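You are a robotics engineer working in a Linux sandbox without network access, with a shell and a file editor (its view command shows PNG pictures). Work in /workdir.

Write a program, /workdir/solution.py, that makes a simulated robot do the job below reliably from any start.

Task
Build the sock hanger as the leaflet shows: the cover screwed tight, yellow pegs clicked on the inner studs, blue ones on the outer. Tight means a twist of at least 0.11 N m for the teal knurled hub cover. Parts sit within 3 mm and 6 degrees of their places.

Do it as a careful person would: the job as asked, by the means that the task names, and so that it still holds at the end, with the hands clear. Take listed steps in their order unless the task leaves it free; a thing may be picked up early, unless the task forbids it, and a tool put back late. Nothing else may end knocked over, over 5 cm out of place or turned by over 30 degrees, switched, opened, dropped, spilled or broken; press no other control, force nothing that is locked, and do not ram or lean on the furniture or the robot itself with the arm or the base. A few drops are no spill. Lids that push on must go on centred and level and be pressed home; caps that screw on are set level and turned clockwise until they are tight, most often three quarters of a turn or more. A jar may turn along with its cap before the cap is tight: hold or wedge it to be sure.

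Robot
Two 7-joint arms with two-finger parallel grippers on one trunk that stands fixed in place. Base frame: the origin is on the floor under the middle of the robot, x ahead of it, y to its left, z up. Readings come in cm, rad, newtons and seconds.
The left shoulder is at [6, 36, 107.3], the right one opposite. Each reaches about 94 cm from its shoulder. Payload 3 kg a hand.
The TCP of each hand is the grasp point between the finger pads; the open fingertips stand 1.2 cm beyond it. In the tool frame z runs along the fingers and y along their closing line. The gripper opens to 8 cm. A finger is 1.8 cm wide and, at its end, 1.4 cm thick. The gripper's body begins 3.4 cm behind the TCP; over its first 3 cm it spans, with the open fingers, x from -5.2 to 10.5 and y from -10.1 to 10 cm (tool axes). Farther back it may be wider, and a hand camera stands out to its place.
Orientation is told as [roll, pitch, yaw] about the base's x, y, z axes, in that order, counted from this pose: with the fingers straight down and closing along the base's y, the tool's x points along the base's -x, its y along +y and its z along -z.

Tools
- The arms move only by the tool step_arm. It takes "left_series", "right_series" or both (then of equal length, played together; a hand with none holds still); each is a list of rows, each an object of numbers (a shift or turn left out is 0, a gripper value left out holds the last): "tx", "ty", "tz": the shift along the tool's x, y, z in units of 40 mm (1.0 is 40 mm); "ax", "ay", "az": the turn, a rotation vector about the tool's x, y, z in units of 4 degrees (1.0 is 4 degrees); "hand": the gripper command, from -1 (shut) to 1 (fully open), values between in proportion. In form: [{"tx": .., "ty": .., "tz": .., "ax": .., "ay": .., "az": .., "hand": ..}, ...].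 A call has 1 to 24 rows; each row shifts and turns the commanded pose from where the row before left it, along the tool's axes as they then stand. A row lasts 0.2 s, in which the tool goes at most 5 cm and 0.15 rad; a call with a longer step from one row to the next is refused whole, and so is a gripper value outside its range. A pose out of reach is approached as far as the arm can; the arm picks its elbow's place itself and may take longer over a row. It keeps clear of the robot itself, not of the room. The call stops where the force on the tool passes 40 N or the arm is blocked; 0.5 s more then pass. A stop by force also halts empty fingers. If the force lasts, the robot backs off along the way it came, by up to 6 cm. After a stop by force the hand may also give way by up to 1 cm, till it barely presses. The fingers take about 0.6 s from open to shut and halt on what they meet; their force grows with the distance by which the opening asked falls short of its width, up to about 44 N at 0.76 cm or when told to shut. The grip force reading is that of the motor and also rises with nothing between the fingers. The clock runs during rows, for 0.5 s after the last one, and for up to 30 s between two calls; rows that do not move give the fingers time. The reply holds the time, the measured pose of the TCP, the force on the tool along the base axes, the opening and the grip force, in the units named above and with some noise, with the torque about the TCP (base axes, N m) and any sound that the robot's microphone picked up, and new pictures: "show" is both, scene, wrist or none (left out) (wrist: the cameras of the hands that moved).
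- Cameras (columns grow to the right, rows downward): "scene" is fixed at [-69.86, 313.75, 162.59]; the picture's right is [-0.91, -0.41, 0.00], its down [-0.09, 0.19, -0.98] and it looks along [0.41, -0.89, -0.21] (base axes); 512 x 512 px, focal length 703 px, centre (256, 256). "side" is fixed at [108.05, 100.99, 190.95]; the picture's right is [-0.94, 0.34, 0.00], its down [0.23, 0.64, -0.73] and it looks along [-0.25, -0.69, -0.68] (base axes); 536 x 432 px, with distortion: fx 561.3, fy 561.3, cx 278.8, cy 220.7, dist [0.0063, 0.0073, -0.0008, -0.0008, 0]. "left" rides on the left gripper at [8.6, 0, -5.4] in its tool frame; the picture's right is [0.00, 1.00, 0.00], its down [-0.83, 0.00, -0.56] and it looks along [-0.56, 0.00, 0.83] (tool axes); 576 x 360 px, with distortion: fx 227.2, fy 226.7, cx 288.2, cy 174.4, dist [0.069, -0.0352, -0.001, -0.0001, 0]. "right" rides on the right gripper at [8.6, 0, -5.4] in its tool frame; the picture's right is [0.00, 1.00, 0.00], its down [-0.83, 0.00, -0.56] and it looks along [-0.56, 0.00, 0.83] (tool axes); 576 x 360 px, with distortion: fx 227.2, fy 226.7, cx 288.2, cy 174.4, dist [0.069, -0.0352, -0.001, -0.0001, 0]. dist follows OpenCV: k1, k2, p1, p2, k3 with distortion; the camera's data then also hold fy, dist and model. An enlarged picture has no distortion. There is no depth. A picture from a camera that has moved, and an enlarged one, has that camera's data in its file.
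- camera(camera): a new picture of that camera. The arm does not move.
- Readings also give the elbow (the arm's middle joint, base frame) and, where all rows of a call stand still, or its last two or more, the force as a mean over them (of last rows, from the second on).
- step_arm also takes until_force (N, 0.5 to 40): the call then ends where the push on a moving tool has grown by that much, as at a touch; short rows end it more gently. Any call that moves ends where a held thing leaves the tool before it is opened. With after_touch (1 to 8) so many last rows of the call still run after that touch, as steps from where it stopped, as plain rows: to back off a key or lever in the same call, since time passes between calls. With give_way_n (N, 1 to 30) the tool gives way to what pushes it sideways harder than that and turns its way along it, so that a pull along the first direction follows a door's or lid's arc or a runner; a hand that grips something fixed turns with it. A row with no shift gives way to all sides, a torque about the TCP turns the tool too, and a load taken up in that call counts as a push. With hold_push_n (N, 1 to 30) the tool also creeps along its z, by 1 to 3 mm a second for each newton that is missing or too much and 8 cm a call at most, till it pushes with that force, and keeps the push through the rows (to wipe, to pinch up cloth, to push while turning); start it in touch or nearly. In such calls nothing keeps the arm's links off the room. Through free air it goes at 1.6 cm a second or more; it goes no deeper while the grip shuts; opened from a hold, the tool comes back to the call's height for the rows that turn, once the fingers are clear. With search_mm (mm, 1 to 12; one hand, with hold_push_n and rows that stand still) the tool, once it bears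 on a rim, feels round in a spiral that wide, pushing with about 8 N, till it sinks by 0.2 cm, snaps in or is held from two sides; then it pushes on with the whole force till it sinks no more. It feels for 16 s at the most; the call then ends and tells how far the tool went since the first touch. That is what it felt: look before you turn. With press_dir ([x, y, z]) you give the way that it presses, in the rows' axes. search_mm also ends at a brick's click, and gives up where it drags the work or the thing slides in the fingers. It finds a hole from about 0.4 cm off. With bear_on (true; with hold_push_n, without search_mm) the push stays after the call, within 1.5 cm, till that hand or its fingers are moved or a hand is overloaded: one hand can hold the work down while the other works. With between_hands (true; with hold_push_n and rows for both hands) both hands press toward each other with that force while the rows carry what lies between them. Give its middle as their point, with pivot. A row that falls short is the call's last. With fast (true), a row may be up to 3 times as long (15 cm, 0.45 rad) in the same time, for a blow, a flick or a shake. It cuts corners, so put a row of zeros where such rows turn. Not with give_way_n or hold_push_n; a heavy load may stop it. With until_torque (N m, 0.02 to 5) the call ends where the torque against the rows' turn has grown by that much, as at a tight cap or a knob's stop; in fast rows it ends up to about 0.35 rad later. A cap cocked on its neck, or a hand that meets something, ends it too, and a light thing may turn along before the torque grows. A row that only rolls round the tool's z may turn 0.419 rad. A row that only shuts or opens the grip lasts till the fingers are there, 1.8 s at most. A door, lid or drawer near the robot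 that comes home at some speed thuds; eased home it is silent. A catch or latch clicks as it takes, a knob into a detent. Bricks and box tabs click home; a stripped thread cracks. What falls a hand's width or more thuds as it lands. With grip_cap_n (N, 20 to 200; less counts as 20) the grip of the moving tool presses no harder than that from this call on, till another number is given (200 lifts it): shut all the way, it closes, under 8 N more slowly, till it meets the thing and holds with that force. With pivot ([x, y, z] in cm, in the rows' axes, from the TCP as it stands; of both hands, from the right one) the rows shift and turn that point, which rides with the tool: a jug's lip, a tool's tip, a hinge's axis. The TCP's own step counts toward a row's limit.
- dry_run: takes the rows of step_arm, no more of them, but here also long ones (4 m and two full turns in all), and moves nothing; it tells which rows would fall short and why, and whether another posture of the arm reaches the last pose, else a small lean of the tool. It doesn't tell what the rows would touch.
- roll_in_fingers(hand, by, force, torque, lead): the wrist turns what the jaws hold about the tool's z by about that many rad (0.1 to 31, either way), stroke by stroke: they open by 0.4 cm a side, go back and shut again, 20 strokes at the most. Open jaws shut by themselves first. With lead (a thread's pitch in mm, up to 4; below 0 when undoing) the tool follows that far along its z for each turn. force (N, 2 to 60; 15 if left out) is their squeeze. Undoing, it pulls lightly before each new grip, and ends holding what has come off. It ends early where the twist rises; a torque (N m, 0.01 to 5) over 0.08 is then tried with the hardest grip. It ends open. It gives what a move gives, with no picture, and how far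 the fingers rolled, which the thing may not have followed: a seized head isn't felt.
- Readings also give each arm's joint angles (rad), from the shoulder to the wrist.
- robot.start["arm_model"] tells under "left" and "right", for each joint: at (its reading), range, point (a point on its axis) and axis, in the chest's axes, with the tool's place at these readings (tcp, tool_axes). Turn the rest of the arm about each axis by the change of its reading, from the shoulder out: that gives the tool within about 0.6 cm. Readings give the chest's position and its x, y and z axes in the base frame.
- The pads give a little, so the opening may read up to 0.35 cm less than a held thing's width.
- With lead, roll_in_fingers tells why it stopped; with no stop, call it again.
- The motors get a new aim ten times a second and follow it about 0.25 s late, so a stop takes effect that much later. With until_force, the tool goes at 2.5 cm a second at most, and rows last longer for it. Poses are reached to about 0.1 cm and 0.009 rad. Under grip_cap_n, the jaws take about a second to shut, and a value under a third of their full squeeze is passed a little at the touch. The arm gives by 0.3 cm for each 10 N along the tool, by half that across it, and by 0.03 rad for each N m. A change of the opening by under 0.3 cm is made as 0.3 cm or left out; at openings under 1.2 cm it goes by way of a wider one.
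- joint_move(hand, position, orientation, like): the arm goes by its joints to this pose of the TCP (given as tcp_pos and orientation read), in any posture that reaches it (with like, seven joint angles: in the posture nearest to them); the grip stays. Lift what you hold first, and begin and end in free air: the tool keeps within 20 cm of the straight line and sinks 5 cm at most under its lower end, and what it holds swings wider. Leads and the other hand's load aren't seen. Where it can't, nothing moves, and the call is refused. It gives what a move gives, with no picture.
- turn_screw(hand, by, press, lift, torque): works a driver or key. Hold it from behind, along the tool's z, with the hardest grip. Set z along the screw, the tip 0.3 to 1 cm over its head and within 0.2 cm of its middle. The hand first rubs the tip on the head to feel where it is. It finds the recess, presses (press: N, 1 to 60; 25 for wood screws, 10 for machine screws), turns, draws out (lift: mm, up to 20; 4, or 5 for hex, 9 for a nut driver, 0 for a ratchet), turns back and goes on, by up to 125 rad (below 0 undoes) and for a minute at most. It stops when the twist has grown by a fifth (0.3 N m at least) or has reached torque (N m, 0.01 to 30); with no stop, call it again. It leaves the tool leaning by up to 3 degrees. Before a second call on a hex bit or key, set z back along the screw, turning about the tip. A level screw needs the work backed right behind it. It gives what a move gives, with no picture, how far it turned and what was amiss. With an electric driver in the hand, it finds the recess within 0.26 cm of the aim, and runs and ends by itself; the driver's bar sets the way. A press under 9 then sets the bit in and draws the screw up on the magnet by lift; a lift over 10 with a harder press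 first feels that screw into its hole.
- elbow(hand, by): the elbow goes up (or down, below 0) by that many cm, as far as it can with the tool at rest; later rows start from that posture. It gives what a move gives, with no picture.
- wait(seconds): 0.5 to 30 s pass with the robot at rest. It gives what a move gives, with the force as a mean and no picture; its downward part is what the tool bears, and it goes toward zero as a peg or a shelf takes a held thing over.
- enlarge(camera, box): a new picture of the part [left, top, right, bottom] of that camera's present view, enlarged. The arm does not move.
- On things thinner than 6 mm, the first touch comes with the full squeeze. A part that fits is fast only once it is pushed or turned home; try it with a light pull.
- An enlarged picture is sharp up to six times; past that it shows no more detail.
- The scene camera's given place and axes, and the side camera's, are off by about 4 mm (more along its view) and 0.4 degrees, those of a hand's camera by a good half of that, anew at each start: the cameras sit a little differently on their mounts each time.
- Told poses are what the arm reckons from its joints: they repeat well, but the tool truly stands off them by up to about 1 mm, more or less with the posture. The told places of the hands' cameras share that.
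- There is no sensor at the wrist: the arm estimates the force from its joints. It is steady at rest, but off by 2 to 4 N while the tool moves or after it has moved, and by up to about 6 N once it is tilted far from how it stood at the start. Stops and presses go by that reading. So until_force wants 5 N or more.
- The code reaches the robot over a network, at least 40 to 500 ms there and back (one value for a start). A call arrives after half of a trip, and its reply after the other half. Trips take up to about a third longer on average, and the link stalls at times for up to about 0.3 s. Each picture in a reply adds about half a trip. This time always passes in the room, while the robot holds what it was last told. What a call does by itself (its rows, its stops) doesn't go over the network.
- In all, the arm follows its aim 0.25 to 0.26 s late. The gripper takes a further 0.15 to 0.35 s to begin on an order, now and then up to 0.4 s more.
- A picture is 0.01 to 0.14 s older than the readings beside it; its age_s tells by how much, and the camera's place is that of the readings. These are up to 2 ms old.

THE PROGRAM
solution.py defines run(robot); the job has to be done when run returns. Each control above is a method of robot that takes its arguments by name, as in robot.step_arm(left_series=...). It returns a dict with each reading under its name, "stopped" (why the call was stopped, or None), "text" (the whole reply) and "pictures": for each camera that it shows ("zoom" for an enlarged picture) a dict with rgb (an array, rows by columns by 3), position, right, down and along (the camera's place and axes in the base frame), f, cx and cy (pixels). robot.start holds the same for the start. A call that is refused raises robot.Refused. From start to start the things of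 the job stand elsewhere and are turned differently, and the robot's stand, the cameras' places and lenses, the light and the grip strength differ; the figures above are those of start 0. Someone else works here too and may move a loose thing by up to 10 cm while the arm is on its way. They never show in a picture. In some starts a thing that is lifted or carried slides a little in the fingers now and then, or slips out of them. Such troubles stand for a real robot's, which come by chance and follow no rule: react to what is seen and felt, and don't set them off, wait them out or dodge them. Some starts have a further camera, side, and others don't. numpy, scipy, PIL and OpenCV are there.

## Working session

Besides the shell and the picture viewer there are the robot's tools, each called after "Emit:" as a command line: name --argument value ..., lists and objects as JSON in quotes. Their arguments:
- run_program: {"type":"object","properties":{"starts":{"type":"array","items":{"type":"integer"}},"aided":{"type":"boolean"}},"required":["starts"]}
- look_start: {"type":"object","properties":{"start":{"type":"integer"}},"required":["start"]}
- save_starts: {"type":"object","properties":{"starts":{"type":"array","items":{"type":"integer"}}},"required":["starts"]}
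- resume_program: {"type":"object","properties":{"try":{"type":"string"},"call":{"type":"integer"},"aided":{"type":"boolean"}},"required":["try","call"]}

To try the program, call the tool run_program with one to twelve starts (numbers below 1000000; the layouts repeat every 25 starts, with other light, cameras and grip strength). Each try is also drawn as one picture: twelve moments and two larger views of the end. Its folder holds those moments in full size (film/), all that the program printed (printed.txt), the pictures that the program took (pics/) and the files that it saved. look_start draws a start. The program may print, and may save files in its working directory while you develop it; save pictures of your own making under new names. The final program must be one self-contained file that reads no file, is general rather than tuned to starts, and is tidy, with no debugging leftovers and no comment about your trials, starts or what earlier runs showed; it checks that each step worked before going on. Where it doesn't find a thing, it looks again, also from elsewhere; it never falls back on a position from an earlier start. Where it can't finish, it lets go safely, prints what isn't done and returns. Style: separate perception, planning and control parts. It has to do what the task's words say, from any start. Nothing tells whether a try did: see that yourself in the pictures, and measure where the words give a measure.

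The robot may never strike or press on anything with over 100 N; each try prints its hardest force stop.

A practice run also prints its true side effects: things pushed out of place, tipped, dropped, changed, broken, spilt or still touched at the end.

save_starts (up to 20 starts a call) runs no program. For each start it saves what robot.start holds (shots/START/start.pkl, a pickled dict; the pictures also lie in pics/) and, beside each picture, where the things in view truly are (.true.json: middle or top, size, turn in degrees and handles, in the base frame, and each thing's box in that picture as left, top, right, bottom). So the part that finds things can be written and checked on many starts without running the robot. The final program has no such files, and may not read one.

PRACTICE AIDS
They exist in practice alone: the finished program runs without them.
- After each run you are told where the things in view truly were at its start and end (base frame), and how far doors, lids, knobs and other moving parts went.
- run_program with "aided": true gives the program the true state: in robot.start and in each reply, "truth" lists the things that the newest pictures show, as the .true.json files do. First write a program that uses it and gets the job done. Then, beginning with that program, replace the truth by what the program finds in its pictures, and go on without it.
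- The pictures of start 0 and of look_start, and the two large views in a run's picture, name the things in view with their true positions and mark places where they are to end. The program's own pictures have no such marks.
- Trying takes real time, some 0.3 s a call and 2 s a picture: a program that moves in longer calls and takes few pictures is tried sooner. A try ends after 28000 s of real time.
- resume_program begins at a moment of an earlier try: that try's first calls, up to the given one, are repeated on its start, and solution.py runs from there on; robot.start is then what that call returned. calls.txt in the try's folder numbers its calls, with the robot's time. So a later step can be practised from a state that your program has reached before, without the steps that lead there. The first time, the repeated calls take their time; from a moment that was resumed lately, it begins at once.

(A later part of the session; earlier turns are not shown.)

```bash
cd /workdir; cat src/60_job.py; cat dev/dbg.py
```

```text
# ============================================================================
# The job
# ============================================================================


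class Assembly(Handler):
    """The steps of the leaflet, each checked before the next one begins."""

    # So many steps may pass without a further part being fitted.
    PATIENCE = 45
    # Where to aim beside the seen place of a pin or stud, one try after the other.
    MISSES = ((0, 0, 0), (0, 0, 0), (0.15, 0, 0), (-0.15, 0, 0), (0, 0.15, 0), (0, -0.15, 0))
    # Strokes on the cover, as (angle, press, twist at which to stop). Long ones run it down till it is just short of
    # its seat and the firm one tightens it. The proving one must then drag the hub round on the table, which under
    # that press takes about twice the twist that is asked for.
    LONG, FIRM, PROVING = (5.1, 12.0, 0.7), (1.2, 24.0, 0.24), (0.3, 18.0, 0.7)
    RUN_DOWN = 2 * math.pi * THREAD_TURNS - 0.5
    SKEW_LIMIT, LEAN_LIMIT = math.radians(1.5), math.radians(2.3)

    def __init__(self, robot):
        super().__init__(robot)
        self.informed = self.sited = self.tight = self.inspected = False
        self.turned, self.anchor, self.idle = 0.0, None, 0
        self.remedies = [self.shove, self.make_room]

    def advance(self):
        """Does the next thing that is to be done."""
        bench = self.bench
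        uncalibrated = [hand for hand in self.rig.hands if not hand.calibrated]
        if not self.informed:
            self.recover()
        elif uncalibrated:
            self.calibrate(uncalibrated[-1])
            self.informed = len(uncalibrated) > 1
        elif bench.hunches:
            self.examine(bench.hunches[0])
        elif not any(map(self.set_aside, bench.strays())):
            self.build()

    def build(self):
        """Does the next bit of the leaflet."""
        bench = self.bench
        colours = list(filter(bench.vacant, STUDS))
        if not self.sited or not self.workable():
            self.site_hub()
        elif bench.vacant("arm"):
            self.fit_arm()
        elif bench.vacant("cover"):
            self.fit_cover()
        elif self.turned < self.RUN_DOWN:
            self.run_down()
        elif not self.tight:
            self.tighten()
        elif colours:
            self.fit_peg(colours[0])
        else:
            self.inspect()

    def work(self):
        """Goes on till the hanger is built or nothing helps any more."""
        most = 0
        while self.undone() and self.idle < self.PATIENCE:
            try:
                self.advance()
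            except (Mishap, ValueError, cv2.error) as mishap:
                print(f"Looking the table over again: {mishap}.")
                self.informed, self.setbacks = False, self.setbacks + 1
                for hand in self.rig.hands:
                    hand.misgivings[hand.last_grip] += 1.5
            done, self.idle = len(self.bench.filled) + self.tight, self.idle + 1
            if done > most:
                most, self.idle, self.setbacks = done, 0, 0
                for hand in self.rig.hands:
                    hand.misgivings.clear()

    def recover(self):
        """Frees the hands and finds out how everything lies."""
        for hand in self.rig.hands:
            if hand.load:
                self.unload(hand)
        self.take_stock()
        self.informed = True

    def finish(self):
        """Lets go of anything that is still held and takes the hands away."""
        for hand in sorted(self.rig.hands, key=lambda hand: abs(hand.position[1]), reverse=True):
            with contextlib.suppress(Mishap):
                if hand.load:
                    self.set_down(hand)
                self.park(hand)

    def undone(self):
        names = {"arm": "arms", "cover": "cover", "yellow": "yellow pegs", "blue": "blue pegs"}
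        items = [f"{name} ({len(self.bench.vacant(kind))} missing)" for kind, name in names.items() if self.bench.vacant(kind)]
        return items + ["tightening the cover"] * (not self.tight) + ["the last check"] * (not self.inspected)

    # Getting at parts

    def take_part(self, kind):
        """Takes the loose part that is easiest to fit; returns the plan, or None if none can go straight to its place."""
        bench = self.bench
        if not bench.supply(kind):
            raise Mishap(f"no {kind} part is to be seen")
        return self.take(lambda: cheapest(plan_fitting(bench, self.fitter(kind), thing) for thing in bench.supply(kind)))

    def fetch(self, things):
        """Lays one of these things at a better place, or else frees one, trying the remedies by turns."""
        if any(map(self.set_aside, things)):
            return
        self.remedies.reverse()
        if not any(remedy(thing) for remedy in self.remedies for thing in things):
            raise Mishap("a part cannot be taken where it lies")

    def make_room(self, thing):
        """Moves what keeps the hands from a part; tells whether there was a way."""
        bench = self.bench
        others = hindrances(bench, self.rig.hands, thing)
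        if any(self.set_aside(other) for other in others if other is not bench.hub):
            return True
        if bench.hub not in others or not self.carry_hanger(plan_shelters(bench, thing)):
            return False
        self.sited = False
        if thing in bench.loose:
            self.set_aside(thing)
        return True

    def check_seat(self, thing, view):
        """The pose of a part as the picture shows it, which has to be sitting in its place."""
        sighting = SEATED[thing.kind]
        fit = sighting.fit(thing.shape, thing.pose, view, np.eye(4), self.bench.blockers(thing))
        distance, angle = gap(thing.pose, fit.pose)
        if fit.support < sighting.least or max(distance / 3, angle) > (0.25 if thing.kind in STUDS else 0.1):
            raise Mishap(f"the {thing.kind} part does not sit in its place")
        return fit.pose

    # Step 1: the hub

    def workable(self):
        """Whether the hands can do the rest of the work with the hub where it is."""
        bench = self.bench
        return site_cost(bench, self.rig.left.reach, self.rig.right.reach, bench.hub.pose, standing_room(bench)) < math.inf

    def site_hub(self):
        """Puts the hub where both hands can work on it."""
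        bench = self.bench
        site = plan_site(bench, self.rig.left.reach, self.rig.right.reach)
        if site is None:
            raise Mishap("there is no room for the hanger")
        bench.site, things = site, obstacles(bench, site)
        self.sited = not things and self.carry_hanger([(site, 0.0, None)])
        if not self.sited:
            self.fetch(things or bench.crowd())

    # Step 2: the arms

    def fit_arm(self):
        bench, hub = self.bench, self.bench.hub
        plan = self.take_part("arm")
        if plan is None:
            self.fetch(bench.crowd() or sorted(bench.supply("arm"), key=lambda arm: arm.middle[0]))
            return
        hand, spoke = plan.hand, plan.spoke
        self.travel(hand, hand.tool_for(shifted(bench.seat("arm", spoke), z=1.35)))
        for miss in self.MISSES:
            self.locate(hub, hand.close_up(hub.corners, 0), self.locate_load(hand))
            if inverse(hand.load.held)[0, 3] < HUB_RADIUS - PIN_CIRCLE + FINGER_HALF + 0.05:
                raise Mishap("the arm is held too near its hole")
            if self.drop_on_pin(hand, bench.seat("arm", spoke) @ frame(miss)):
                break
        else:
            raise Mishap("the arm does not go onto its pin")
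        self.let_go(hand, 4)
        arm = Thing("arm", bench.seat("arm", spoke))
        view = hand.close_up(np.vstack([hub.corners, arm.corners]), 0)
        self.locate(hub, view, placed([arm]))
        self.check_seat(Thing("arm", bench.seat("arm", spoke)), view)
        bench.filled.add(("arm", spoke))

    def drop_on_pin(self, hand, seat):
        """Lowers the held arm onto its pin; if it stays on top, lifts it again and says so."""
        hand.settle(shifted(seat, z=1.1))
        start = hand.load_pose[2, 3] - seat[2, 3]
        hand.nudge(z=0.55 - start, step=1)
        self.check_grip(hand)
        if hand.load_pose[2, 3] - seat[2, 3] > 0.76:
            hand.nudge(z=0.8, step=1)
            return False
        hand.nudge(z=-0.52, step=0.3)
        return True

    # Step 3: the cover

    def wound_back(self, hand, height, angle):
        """The tool's pose over the hub, with the wrist wound back for a clockwise turn by that angle."""
        point = self.bench.hub.pose[:3, 3] + (height + KNOB_HOLD) * UP
        return tool_pose(point, hand.reach.middle_yaw(point) + max(angle / 2, 1.5))

    def fit_cover(self):
        bench, hub = self.bench, self.bench.hub
        plan = self.take_part("cover")
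        if plan is None:
            self.fetch(bench.supply("cover"))
            return
        hand = plan.hand
        tool = self.wound_back(hand, 5.3, self.LONG[0])
        self.travel(hand, shifted(tool, *(5 * heading(tool_angles(tool)[0]))))
        self.locate(hub, hand.close_up(hub.corners, 0), self.locate_load(hand))
        top = flat_frame(*hub.pose[:3, 3] + (POST_TOP + 0.3) * UP, yaw_of(hand.load_pose))
        hand.move(hand.tool_for(shifted(top, z=1)))
        hand.settle(top)
        hand.nudge(z=THREAD_START - 0.15 - (hand.load_pose[2, 3] - hub.pose[2, 3]), step=0.4)
        self.check_grip(hand)
        if hand.load_pose[2, 3] - hub.pose[2, 3] > THREAD_START + 0.35:
            hand.nudge(z=2)
            raise Mishap("the cover does not go onto the post")
        bench.filled.add(("cover", 0))
        self.turned, self.tight = 0.0, False
        self.run_down()

    def turn_cover(self, *strokes):
        """Turns the cover in one grip while pressing down, which holds the hub fast on the table."""
        hand = self.fitter("cover")
        if not hand.load:
            self.travel(hand, self.wound_back(hand, THREAD_START + 2.2, strokes[0][0]), knob_grip(0).opening)
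            cover = self.locate_cover(hand.close_up(self.bench.hub.corners, 0.5))
            self.close_on(hand, cover, knob_grip(tool_angles(hand.pose)[0]))
            # Were the hub left to creep, the loose arms would trail behind it.
            hand.nudge(*np.clip(self.anchor - cover.pose[:2, 3], -0.3, 0.3))
        for stroke in strokes:
            hand.screw(*stroke)
        self.check_grip(hand)
        self.let_go(hand, 1.2)

    def run_down(self):
        if not self.turned:
            self.anchor = self.bench.hub.pose[:2, 3]
        angle = min(self.LONG[0], self.RUN_DOWN + 0.01 - self.turned)
        self.turn_cover((angle, *self.LONG[1:]))
        self.turned += angle

    def tighten(self):
        """Turns the cover on; it is tight once the hub is seen to have turned along."""
        bench = self.bench
        if bench.crowd():
            self.fetch(bench.crowd())
            return
        self.overview()
        for _ in range(16):
            before = yaw_of(bench.hub.pose)
            self.turn_cover(self.FIRM, self.PROVING)
            self.overview()
            self.tight = wrap(before - yaw_of(bench.hub.pose)) > self.PROVING[0] / 2
            if self.tight:
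                return
        raise Mishap("the cover does not get tight")

    # Steps 4 and 5: the pegs

    def fit_peg(self, colour):
        bench, hand = self.bench, self.fitter(colour)
        plan = self.take_part(colour)
        if plan is None:
            pose = plan_turn(bench, hand, colour)
            if pose is None or not self.carry_hanger([(pose, 0.0, None)]):
                self.fetch(bench.crowd() or bench.supply(colour))
            return
        arm = Thing("arm", bench.seat("arm", plan.spoke))
        on_arm, under_arm = inverse(arm.pose) @ plan.goal, inverse(arm.pose) @ bench.hub.pose
        self.travel(hand, hand.tool_for(shifted(plan.goal, z=2.2)))
        for miss in self.MISSES:
            around = apply(arm.pose @ on_arm, box(-3.5, 3.5, -1, 1, -ARM_SIDE, 0))
            self.locate(arm, hand.close_up(around), self.locate_load(hand))
            bench.hub.pose = arm.pose @ under_arm
            if self.snap_on(hand, arm.pose @ on_arm @ frame(miss)):
                break
        else:
            raise Mishap("the peg does not click onto its stud")
        self.let_go(hand)
        self.set_upright(plan, Thing(colour, arm.pose @ on_arm))

    def set_upright(self, plan, peg):
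        """Checks a peg that has clicked; if it leans on its stud, takes it again and rights it."""
        hand = plan.hand
        for _ in range(3):
            seen = self.check_seat(peg, hand.close_up(peg.corners, 1.0))
            self.bench.filled.add((peg.kind, plan.spoke))
            if seen[2, 2] > math.cos(self.LEAN_LIMIT):
                return
            self.close_on(hand, Thing(peg.kind, seen), plan.grip)
            hand.move(hand.tool_for(flat_frame(*seen[:3, 3], yaw_of(seen))), step=0.5)
            self.let_go(hand)

    def snap_on(self, hand, seat):
        """Presses the held peg onto its stud till it clicks; if it does not, lifts it again and says so."""
        hand.settle(shifted(seat, z=1.2))
        aim = hand.load_pose[2, 3] - seat[2, 3]
        for depth in np.arange(-0.35, -1.4, -0.15):
            hand.nudge(z=depth - aim, step=0.25)
            aim, clicked = depth, self.rig.heard("snap")
            if clicked or hand.push > 26:
                break
        hand.nudge(z=hand.load_pose[2, 3] - seat[2, 3] - aim)
        self.check_grip(hand)
        if not clicked:
            hand.move(hand.tool_for(shifted(seat, z=2.2)), step=1)
        return clicked

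    # The last check

    def inspect(self):
        """Looks the hanger over: arms that lie askew are straightened, what is not in its place counts as not fitted."""
        bench = self.bench
        self.overview()
        spokes = bench.askew(self.SKEW_LIMIT * (1 if self.idle < 15 else 1.7))
        plan = cheapest(plan_straightening(bench, self.rig.hands, spoke) for spoke in spokes)
        if plan:
            self.straighten(plan)
        elif not spokes:
            self.take_stock()
            self.inspected = not any(map(bench.vacant, FIT_GRIPS))
        elif not self.carry_hanger(plan_sideways(bench, spokes)):
            raise Mishap("the hanger cannot be turned")

    def straighten(self, plan):
        """Guides an arm to the middle of its channel by its outer peg while the other hand holds the hub."""
        hand, peg, grip = plan.hand, plan.thing, plan.grip
        helper = next(other for other in self.rig.hands if other is not hand)
        with self.hub_held(helper, yaw_of(peg.pose)):
            self.travel(hand, shifted(grip.at_start(peg), z=self.HOVER), grip.opening)
            seen = self.check_seat(peg, hand.close_up(peg.corners, 1.0))
            place = seen[:3, 3] - self.bench.skews[plan.spoke] * STUDS["blue"] * peg.pose[:3, 1]
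            tool = grip.at_goal(frame(place, peg.pose[:3, :3]))
            if hand.move(shifted(tool, z=self.HOVER), tool, step=1.5, until_force=11):
                hand.open(0)
                hand.open(grip.opening)
            hand.move(shifted(hand.pose, z=self.HOVER), step=2)


def run(robot):
    job = Assembly(robot)
    try:
        job.work()
    finally:
        job.finish()
        print(f"Not done: {', '.join(job.undone())}." if job.undone() else "The sock hanger is built.")

# ---- dev logging ----
import time as _time, traceback as _tb
np.set_printoptions(precision=2,suppress=True,linewidth=200)
def xyyaw(p): return np.array([*p[:3,3],np.degrees(yaw_of(p))])
def tw(p): return np.concatenate([p[:3,3],np.degrees(rotvec(p[:3,:3]))])
_KNOWN=('t:','left_','right_','chest','left joints','right joints')
def extra(r): return ' | '.join(l for l in r['text'].split('\n') if not l.startswith(_KNOWN+('stops so far',)))
_log=open('log.txt','w'); _print=print; _S={'n':0,'t':0,'rig':None}
def log(*a): _print(*a,file=_log,flush=True)
def print(*a): log('!!',_S['n'],_S['t'],*a)
_names={id(HUB):'hub',id(ARM):'arm',id(COVER):'cover',id(PEG):'peg',id(HUB_OUTLINE):'outline',id(BOARD):'board'}
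def dump(view,items,tag='',blockers=()):
    sc=1.5
    im=cv2.resize(view.rgb[...,::-1],None,fx=sc,fy=sc,interpolation=cv2.INTER_CUBIC)
    for sh,pose in items:
        p=sh.trace(view,pose,blockers,spacing=5)[2]
        for u in view.project(apply(pose,p)):
            cv2.circle(im,tuple(((u+0.5)*sc*8-4).round().astype(int)),7,(0,0,255),-1,cv2.LINE_AA,3)
    cv2.imwrite('ov%04d_%s.jpg'%(_S['n'],tag),im)
_call=Rig.call
def _logged_call(self,name,**a):
    r=_call(self,name,**a); _S['n']+=1; _S['t']=r.get('t'); _S['rig']=self
    if name not in ('camera','enlarge'):
        for h in self.hands:
            if f'{h.side}_series' in a or a.get('hand')==h.side:
                log(f"    {_S['n']} t={r['t']} {h.side[0]}{len(a.get(h.side+'_series',[]))} p={h.position} a={np.array(tool_angles(h.pose))} F={np.array(h.read('force'))} Mz={h.read('moment')[2]} w={h.width} j={np.array(h.read('joint angles')).round(1)}",extra(r))
    return r
Rig.call=_logged_call
_sfit=Sighting.fit
def _logged_fit(self,shape,pose,view,basis,blockers=()):
    f=_sfit(self,shape,pose,view,basis,blockers); held=self is HELD
    log(f"  FIT {_S['n']} {'held' if held else 'rest'} {_names[id(shape)]} s={f.support:.2f} n={f.count} at={xyyaw(f.pose)} d={tw(inverse(pose@basis)@f.pose@basis)}")
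    if f.support<0.72 or (held and (shape is not PEG or gap(pose,f.pose)[0]>0.2)): dump(view,[(shape,f.pose)],_names[id(shape)],blockers)
    return f
Sighting.fit=_logged_fit
def _wrap(cls,name,after=None):
    f=getattr(cls,name)
    def g(self,*a,**k):
        log(f"> {name} {_S['n']} t={_S['t']}",*[x if isinstance(x,(str,int,float,tuple)) else getattr(x,'side',getattr(x,'kind','')) for x in a])
        r=f(self,*a,**k)
        if after: after(self,r,*a)
        return r
    setattr(cls,name,g)
def desc(t):
    return f"{t.kind[0]}{np.array([*t.middle[:2],math.degrees(yaw_of(t.pose))]).round(1)}"+('' if t.upright else f"(z{t.middle[2]:.1f} up{t.pose[2,:3].round(2)})")
def _stock(self,r,*a):
    b=self.bench; log('  STOCK table',round(b.table,2),'hub',xyyaw(b.hub.pose),'board',b.board and xyyaw(b.board.pose),'edge',b.top[:,0].min().round(1),'backdrop',MAP_POINTS[b.backdrop>0][:,0].min() if b.backdrop.any() else None,'filled',len(b.filled))
    log('    loose',' '.join(map(desc,b.loose))); log('    hunches',' '.join(map(desc,b.hunches)))
_wrap(Handler,'take_stock',_stock)
_wrap(Handler,'calibrate',lambda s,r,h:log('  MOUNT',h.side,(h.mount*[1,1,1,100,100,100]).round(3).tolist(),'bias',h.bias,'hub',xyyaw(s.bench.hub.pose)))
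_wrap(Handler,'take',lambda s,r,*a:log('  TOOK',r.thing.kind,r.hand.side,'spoke',r.spoke,'grip',np.array([*r.grip.pose[:3,3],*tool_angles(r.grip.pose),r.grip.width]),'tool',np.array(tool_angles(r.hand.pose)),'goal',xyyaw(r.goal),'up',r.goal[2,2].round(2),'cost',round(r.cost,2)) if r else log('  NOPLAN'))
for _n in ('set_aside','put_down','examine','unload','set_down','carry_hanger','shove'): _wrap(Handler,_n)
for _n in ('site_hub','fit_arm','fit_cover','tighten','straighten','fit_peg','set_upright','inspect','recover','finish','fetch','make_room'): _wrap(Assembly,_n)
_wrap(Assembly,'turn_cover')
_cs=Assembly.check_seat
def _logged_seat(self,thing,view):
    try: p=_cs(self,thing,view)
    except Mishap: dump(view,[(thing.shape,thing.pose)],'seat'); raise
    log(f"  SEAT {_S['n']} {thing.kind}",tw(inverse(thing.pose)@p)); return p
Assembly.check_seat=_logged_seat
_fp=fit_pose; _last=[]
def fit_pose(*a,**k):
    f=_fp(*a,**k); _last.append(f); del _last[:-8]; return f
_rc=Bench.read_cover
def _logged_cover(self,view):
    c=_rc(self,view); f=_last[-1]; log(f"  COVER {_S['n']} s={f.support:.2f}",f.pose[:3,3],'h',round(f.pose[2,3]-self.hub.pose[2,3],3))
    if f.support<0.65: dump(view,[(COVER,f.pose)],'cover')
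    return c
Bench.read_cover=_logged_cover
_fh=find_hook
def find_hook(view,hub):
    r=_fh(view,hub); log('  HOOK',round(float(r[1]),2)); return r
_rh=Bench.read_hanger
def _logged_hanger(self,view):
    r=_rh(self,view); log(f"  HANGER {_S['n']} hub",xyyaw(self.hub.pose),'skews',np.degrees(self.skews).round(1),'s',np.array([f.support for f in _last[-6:]]))
    if not r or not _S.get('hanger'): _S['hanger']=1; dump(view,[(HUB_OUTLINE,self.hub.pose)]+placed(self.fitted()),'hanger')
    return r
Bench.read_hanger=_logged_hanger
_sf=Scan.fit
def _logged_scan(self):
    f=_sf(self); t=Thing(self.hunch.kind,f.pose); log(f"  SCAN {_S['n']} s={f.support:.2f} n={f.count}",desc(self.hunch),'->',desc(t),'low',round(t.corners[:,2].min()-self.table,2))
    for k,v in enumerate(self.views): dump(v,[(t.shape,t.pose)],f'scan{k}',self.blockers)
    import pickle
    with open(f"scan{_S['n']:04d}.pkl",'wb') as o:
        pickle.dump(dict(hunch=(self.hunch.kind,self.hunch.pose),known=[(k.kind,k.pose) for k in self.known],table=self.table,n=_S['n'],
                         views=[dict(rgb=cv2.imencode('.png',v.rgb)[1].tobytes(),pose=v.pose.tolist(),f=float(v.focal[0]),c=(v.centre+0.5).tolist(),tool=v.tool.tolist()) for v in self.views]),o)
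    return f
Scan.fit=_logged_scan
def _pack(v):
    return dict(rgb=cv2.imencode('.png',v.rgb)[1].tobytes(),pose=v.pose.tolist(),f=v.focal.tolist(),c=(v.centre+0.5).tolist(),dist=None if v.dist is None else v.dist.tolist(),tool=v.tool.tolist())
def _state(b):
    L=lambda ts:[(t.kind,t.pose.tolist()) for t in ts]
    return dict(table=b.table,hub=b.hub and b.hub.pose.tolist(),board=b.board and b.board.pose.tolist(),site=None if b.site is None else b.site.tolist(),loose=L(b.loose),hunches=L(b.hunches),filled=sorted(b.filled),skews=list(b.skews),doubts=[list(d) for d in b.doubts],
                top=None if b.top is None else b.top.tolist(),backdrop=None if b.backdrop is None else cv2.imencode('.png',np.uint8(b.backdrop*8))[1].tobytes())
def _save(name,d):
    import pickle
    with open(f"{name}{_S['n']:04d}.pkl",'wb') as o: pickle.dump(d,o)
_read=Bench.read
def _logged_read(self,survey,untouched):
    _save('survey',dict(views=[_pack(v) for v in survey.views],bench=_state(self),untouched=untouched))
    r=_read(self,survey,untouched); log('  READ',len(survey.views),r); return r
Bench.read=_logged_read
_fetch=Assembly.fetch
def _logged_fetch(self,things):
    _save('bench',_state(self.bench)); return _fetch(self,things)
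Assembly.fetch=_logged_fetch
_run=run
def run(robot):
    try: _run(robot)
    except Exception: log(_tb.format_exc()); raise
def truth_line(tr):
    hub=[t for t in tr if 'hanger hub' in t['name']]
    if not hub: return ''
    h=hub[0]; out=[]
    for t in tr:
        if 'arm' in t['name'] and 'hanger' in t['name'] and math.dist(t['centre'][:2],h['centre'][:2])<15:
            out.append((round((t['yaw']-h['yaw']-60)%360),(t['yaw']-h['yaw']+30)%60-30))
    return f"hub {h['centre']} {h['yaw']} arms "+' '.join(f'{a}:{b:+.1f}' for a,b in sorted(out))
_call2=Rig.call
def _truth_call(self,name,**a):
    r=_call2(self,name,**a)
    if name in ('camera','enlarge') and r.get('truth'):
        import json
        with open('truth.jsonl','a') as f: f.write(json.dumps({'n':_S['n'],'truth':r['truth']})+'\n')
        s=truth_line(r['truth'])
        if s: log('  TRUTH',_S['n'],s)
    return r
Rig.call=_truth_call
```

```bash
cd /workdir; cat dev/ed.py; awk 'length>120 {print FILENAME": "FNR": "length}' src/*.py; which pyflakes flake8 pylint black; python -c "import pyflakes" 
```

```text
def sub(p,a,b,n=1):
    s=open(p).read(); assert a in s,(p,a); open(p,'w').write(s.replace(a,b,n))
def between(p,a,b,new):
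    s=open(p).read(); i=s.index(a); j=s.index(b,i); open(p,'w').write(s[:i]+new+s[j:])
G,B,P,C,H,J=['/workdir/src/'+f for f in ('25_parts.py','42_bench.py','45_plan.py','50_control.py','55_handling.py','60_job.py')]
src/25_parts.py: 27: 125
src/25_parts.py: 61: 124
src/25_parts.py: 78: 121
src/40_survey.py: 214: 125
src/40_survey.py: 248: 127
src/40_survey.py: 358: 121
src/42_bench.py: 57: 127
src/42_bench.py: 75: 121
src/42_bench.py: 91: 143
src/42_bench.py: 100: 125
src/42_bench.py: 131: 125
src/45_plan.py: 74: 124
src/45_plan.py: 96: 121
src/45_plan.py: 160: 125
src/45_plan.py: 183: 122
src/45_plan.py: 199: 127
src/45_plan.py: 202: 122
src/45_plan.py: 232: 128
src/45_plan.py: 237: 127
src/45_plan.py: 239: 126
src/45_plan.py: 298: 129
src/45_plan.py: 321: 125
src/45_plan.py: 391: 122
src/45_plan.py: 445: 130
src/45_plan.py: 466: 125
src/50_control.py: 124: 122
src/55_handling.py: 88: 124
src/55_handling.py: 101: 129
src/55_handling.py: 106: 128
src/55_handling.py: 110: 122
src/55_handling.py: 119: 133
src/55_handling.py: 203: 123
src/55_handling.py: 268: 133
src/55_handling.py: 271: 125
src/60_job.py: 94: 127
src/60_job.py: 100: 122
src/60_job.py: 104: 121
src/60_job.py: 141: 123
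src/60_job.py: 311: 121which: no pyflakes in (/usr/local/sbin:/usr/local/bin:/usr/sbin:/usr/bin:/sbin:/bin)
which: no flake8 in (/usr/local/sbin:/usr/local/bin:/usr/sbin:/usr/bin:/sbin:/bin)
which: no pylint in (/usr/local/sbin:/usr/local/bin:/usr/sbin:/usr/bin:/sbin:/bin)
which: no black in (/usr/local/sbin:/usr/local/bin:/usr/sbin:/usr/bin:/sbin:/bin)
Traceback (most recent call last):
  File "<string>", line 1, in <module>
    import pyflakes
ModuleNotFoundError: No module named 'pyflakes'
```

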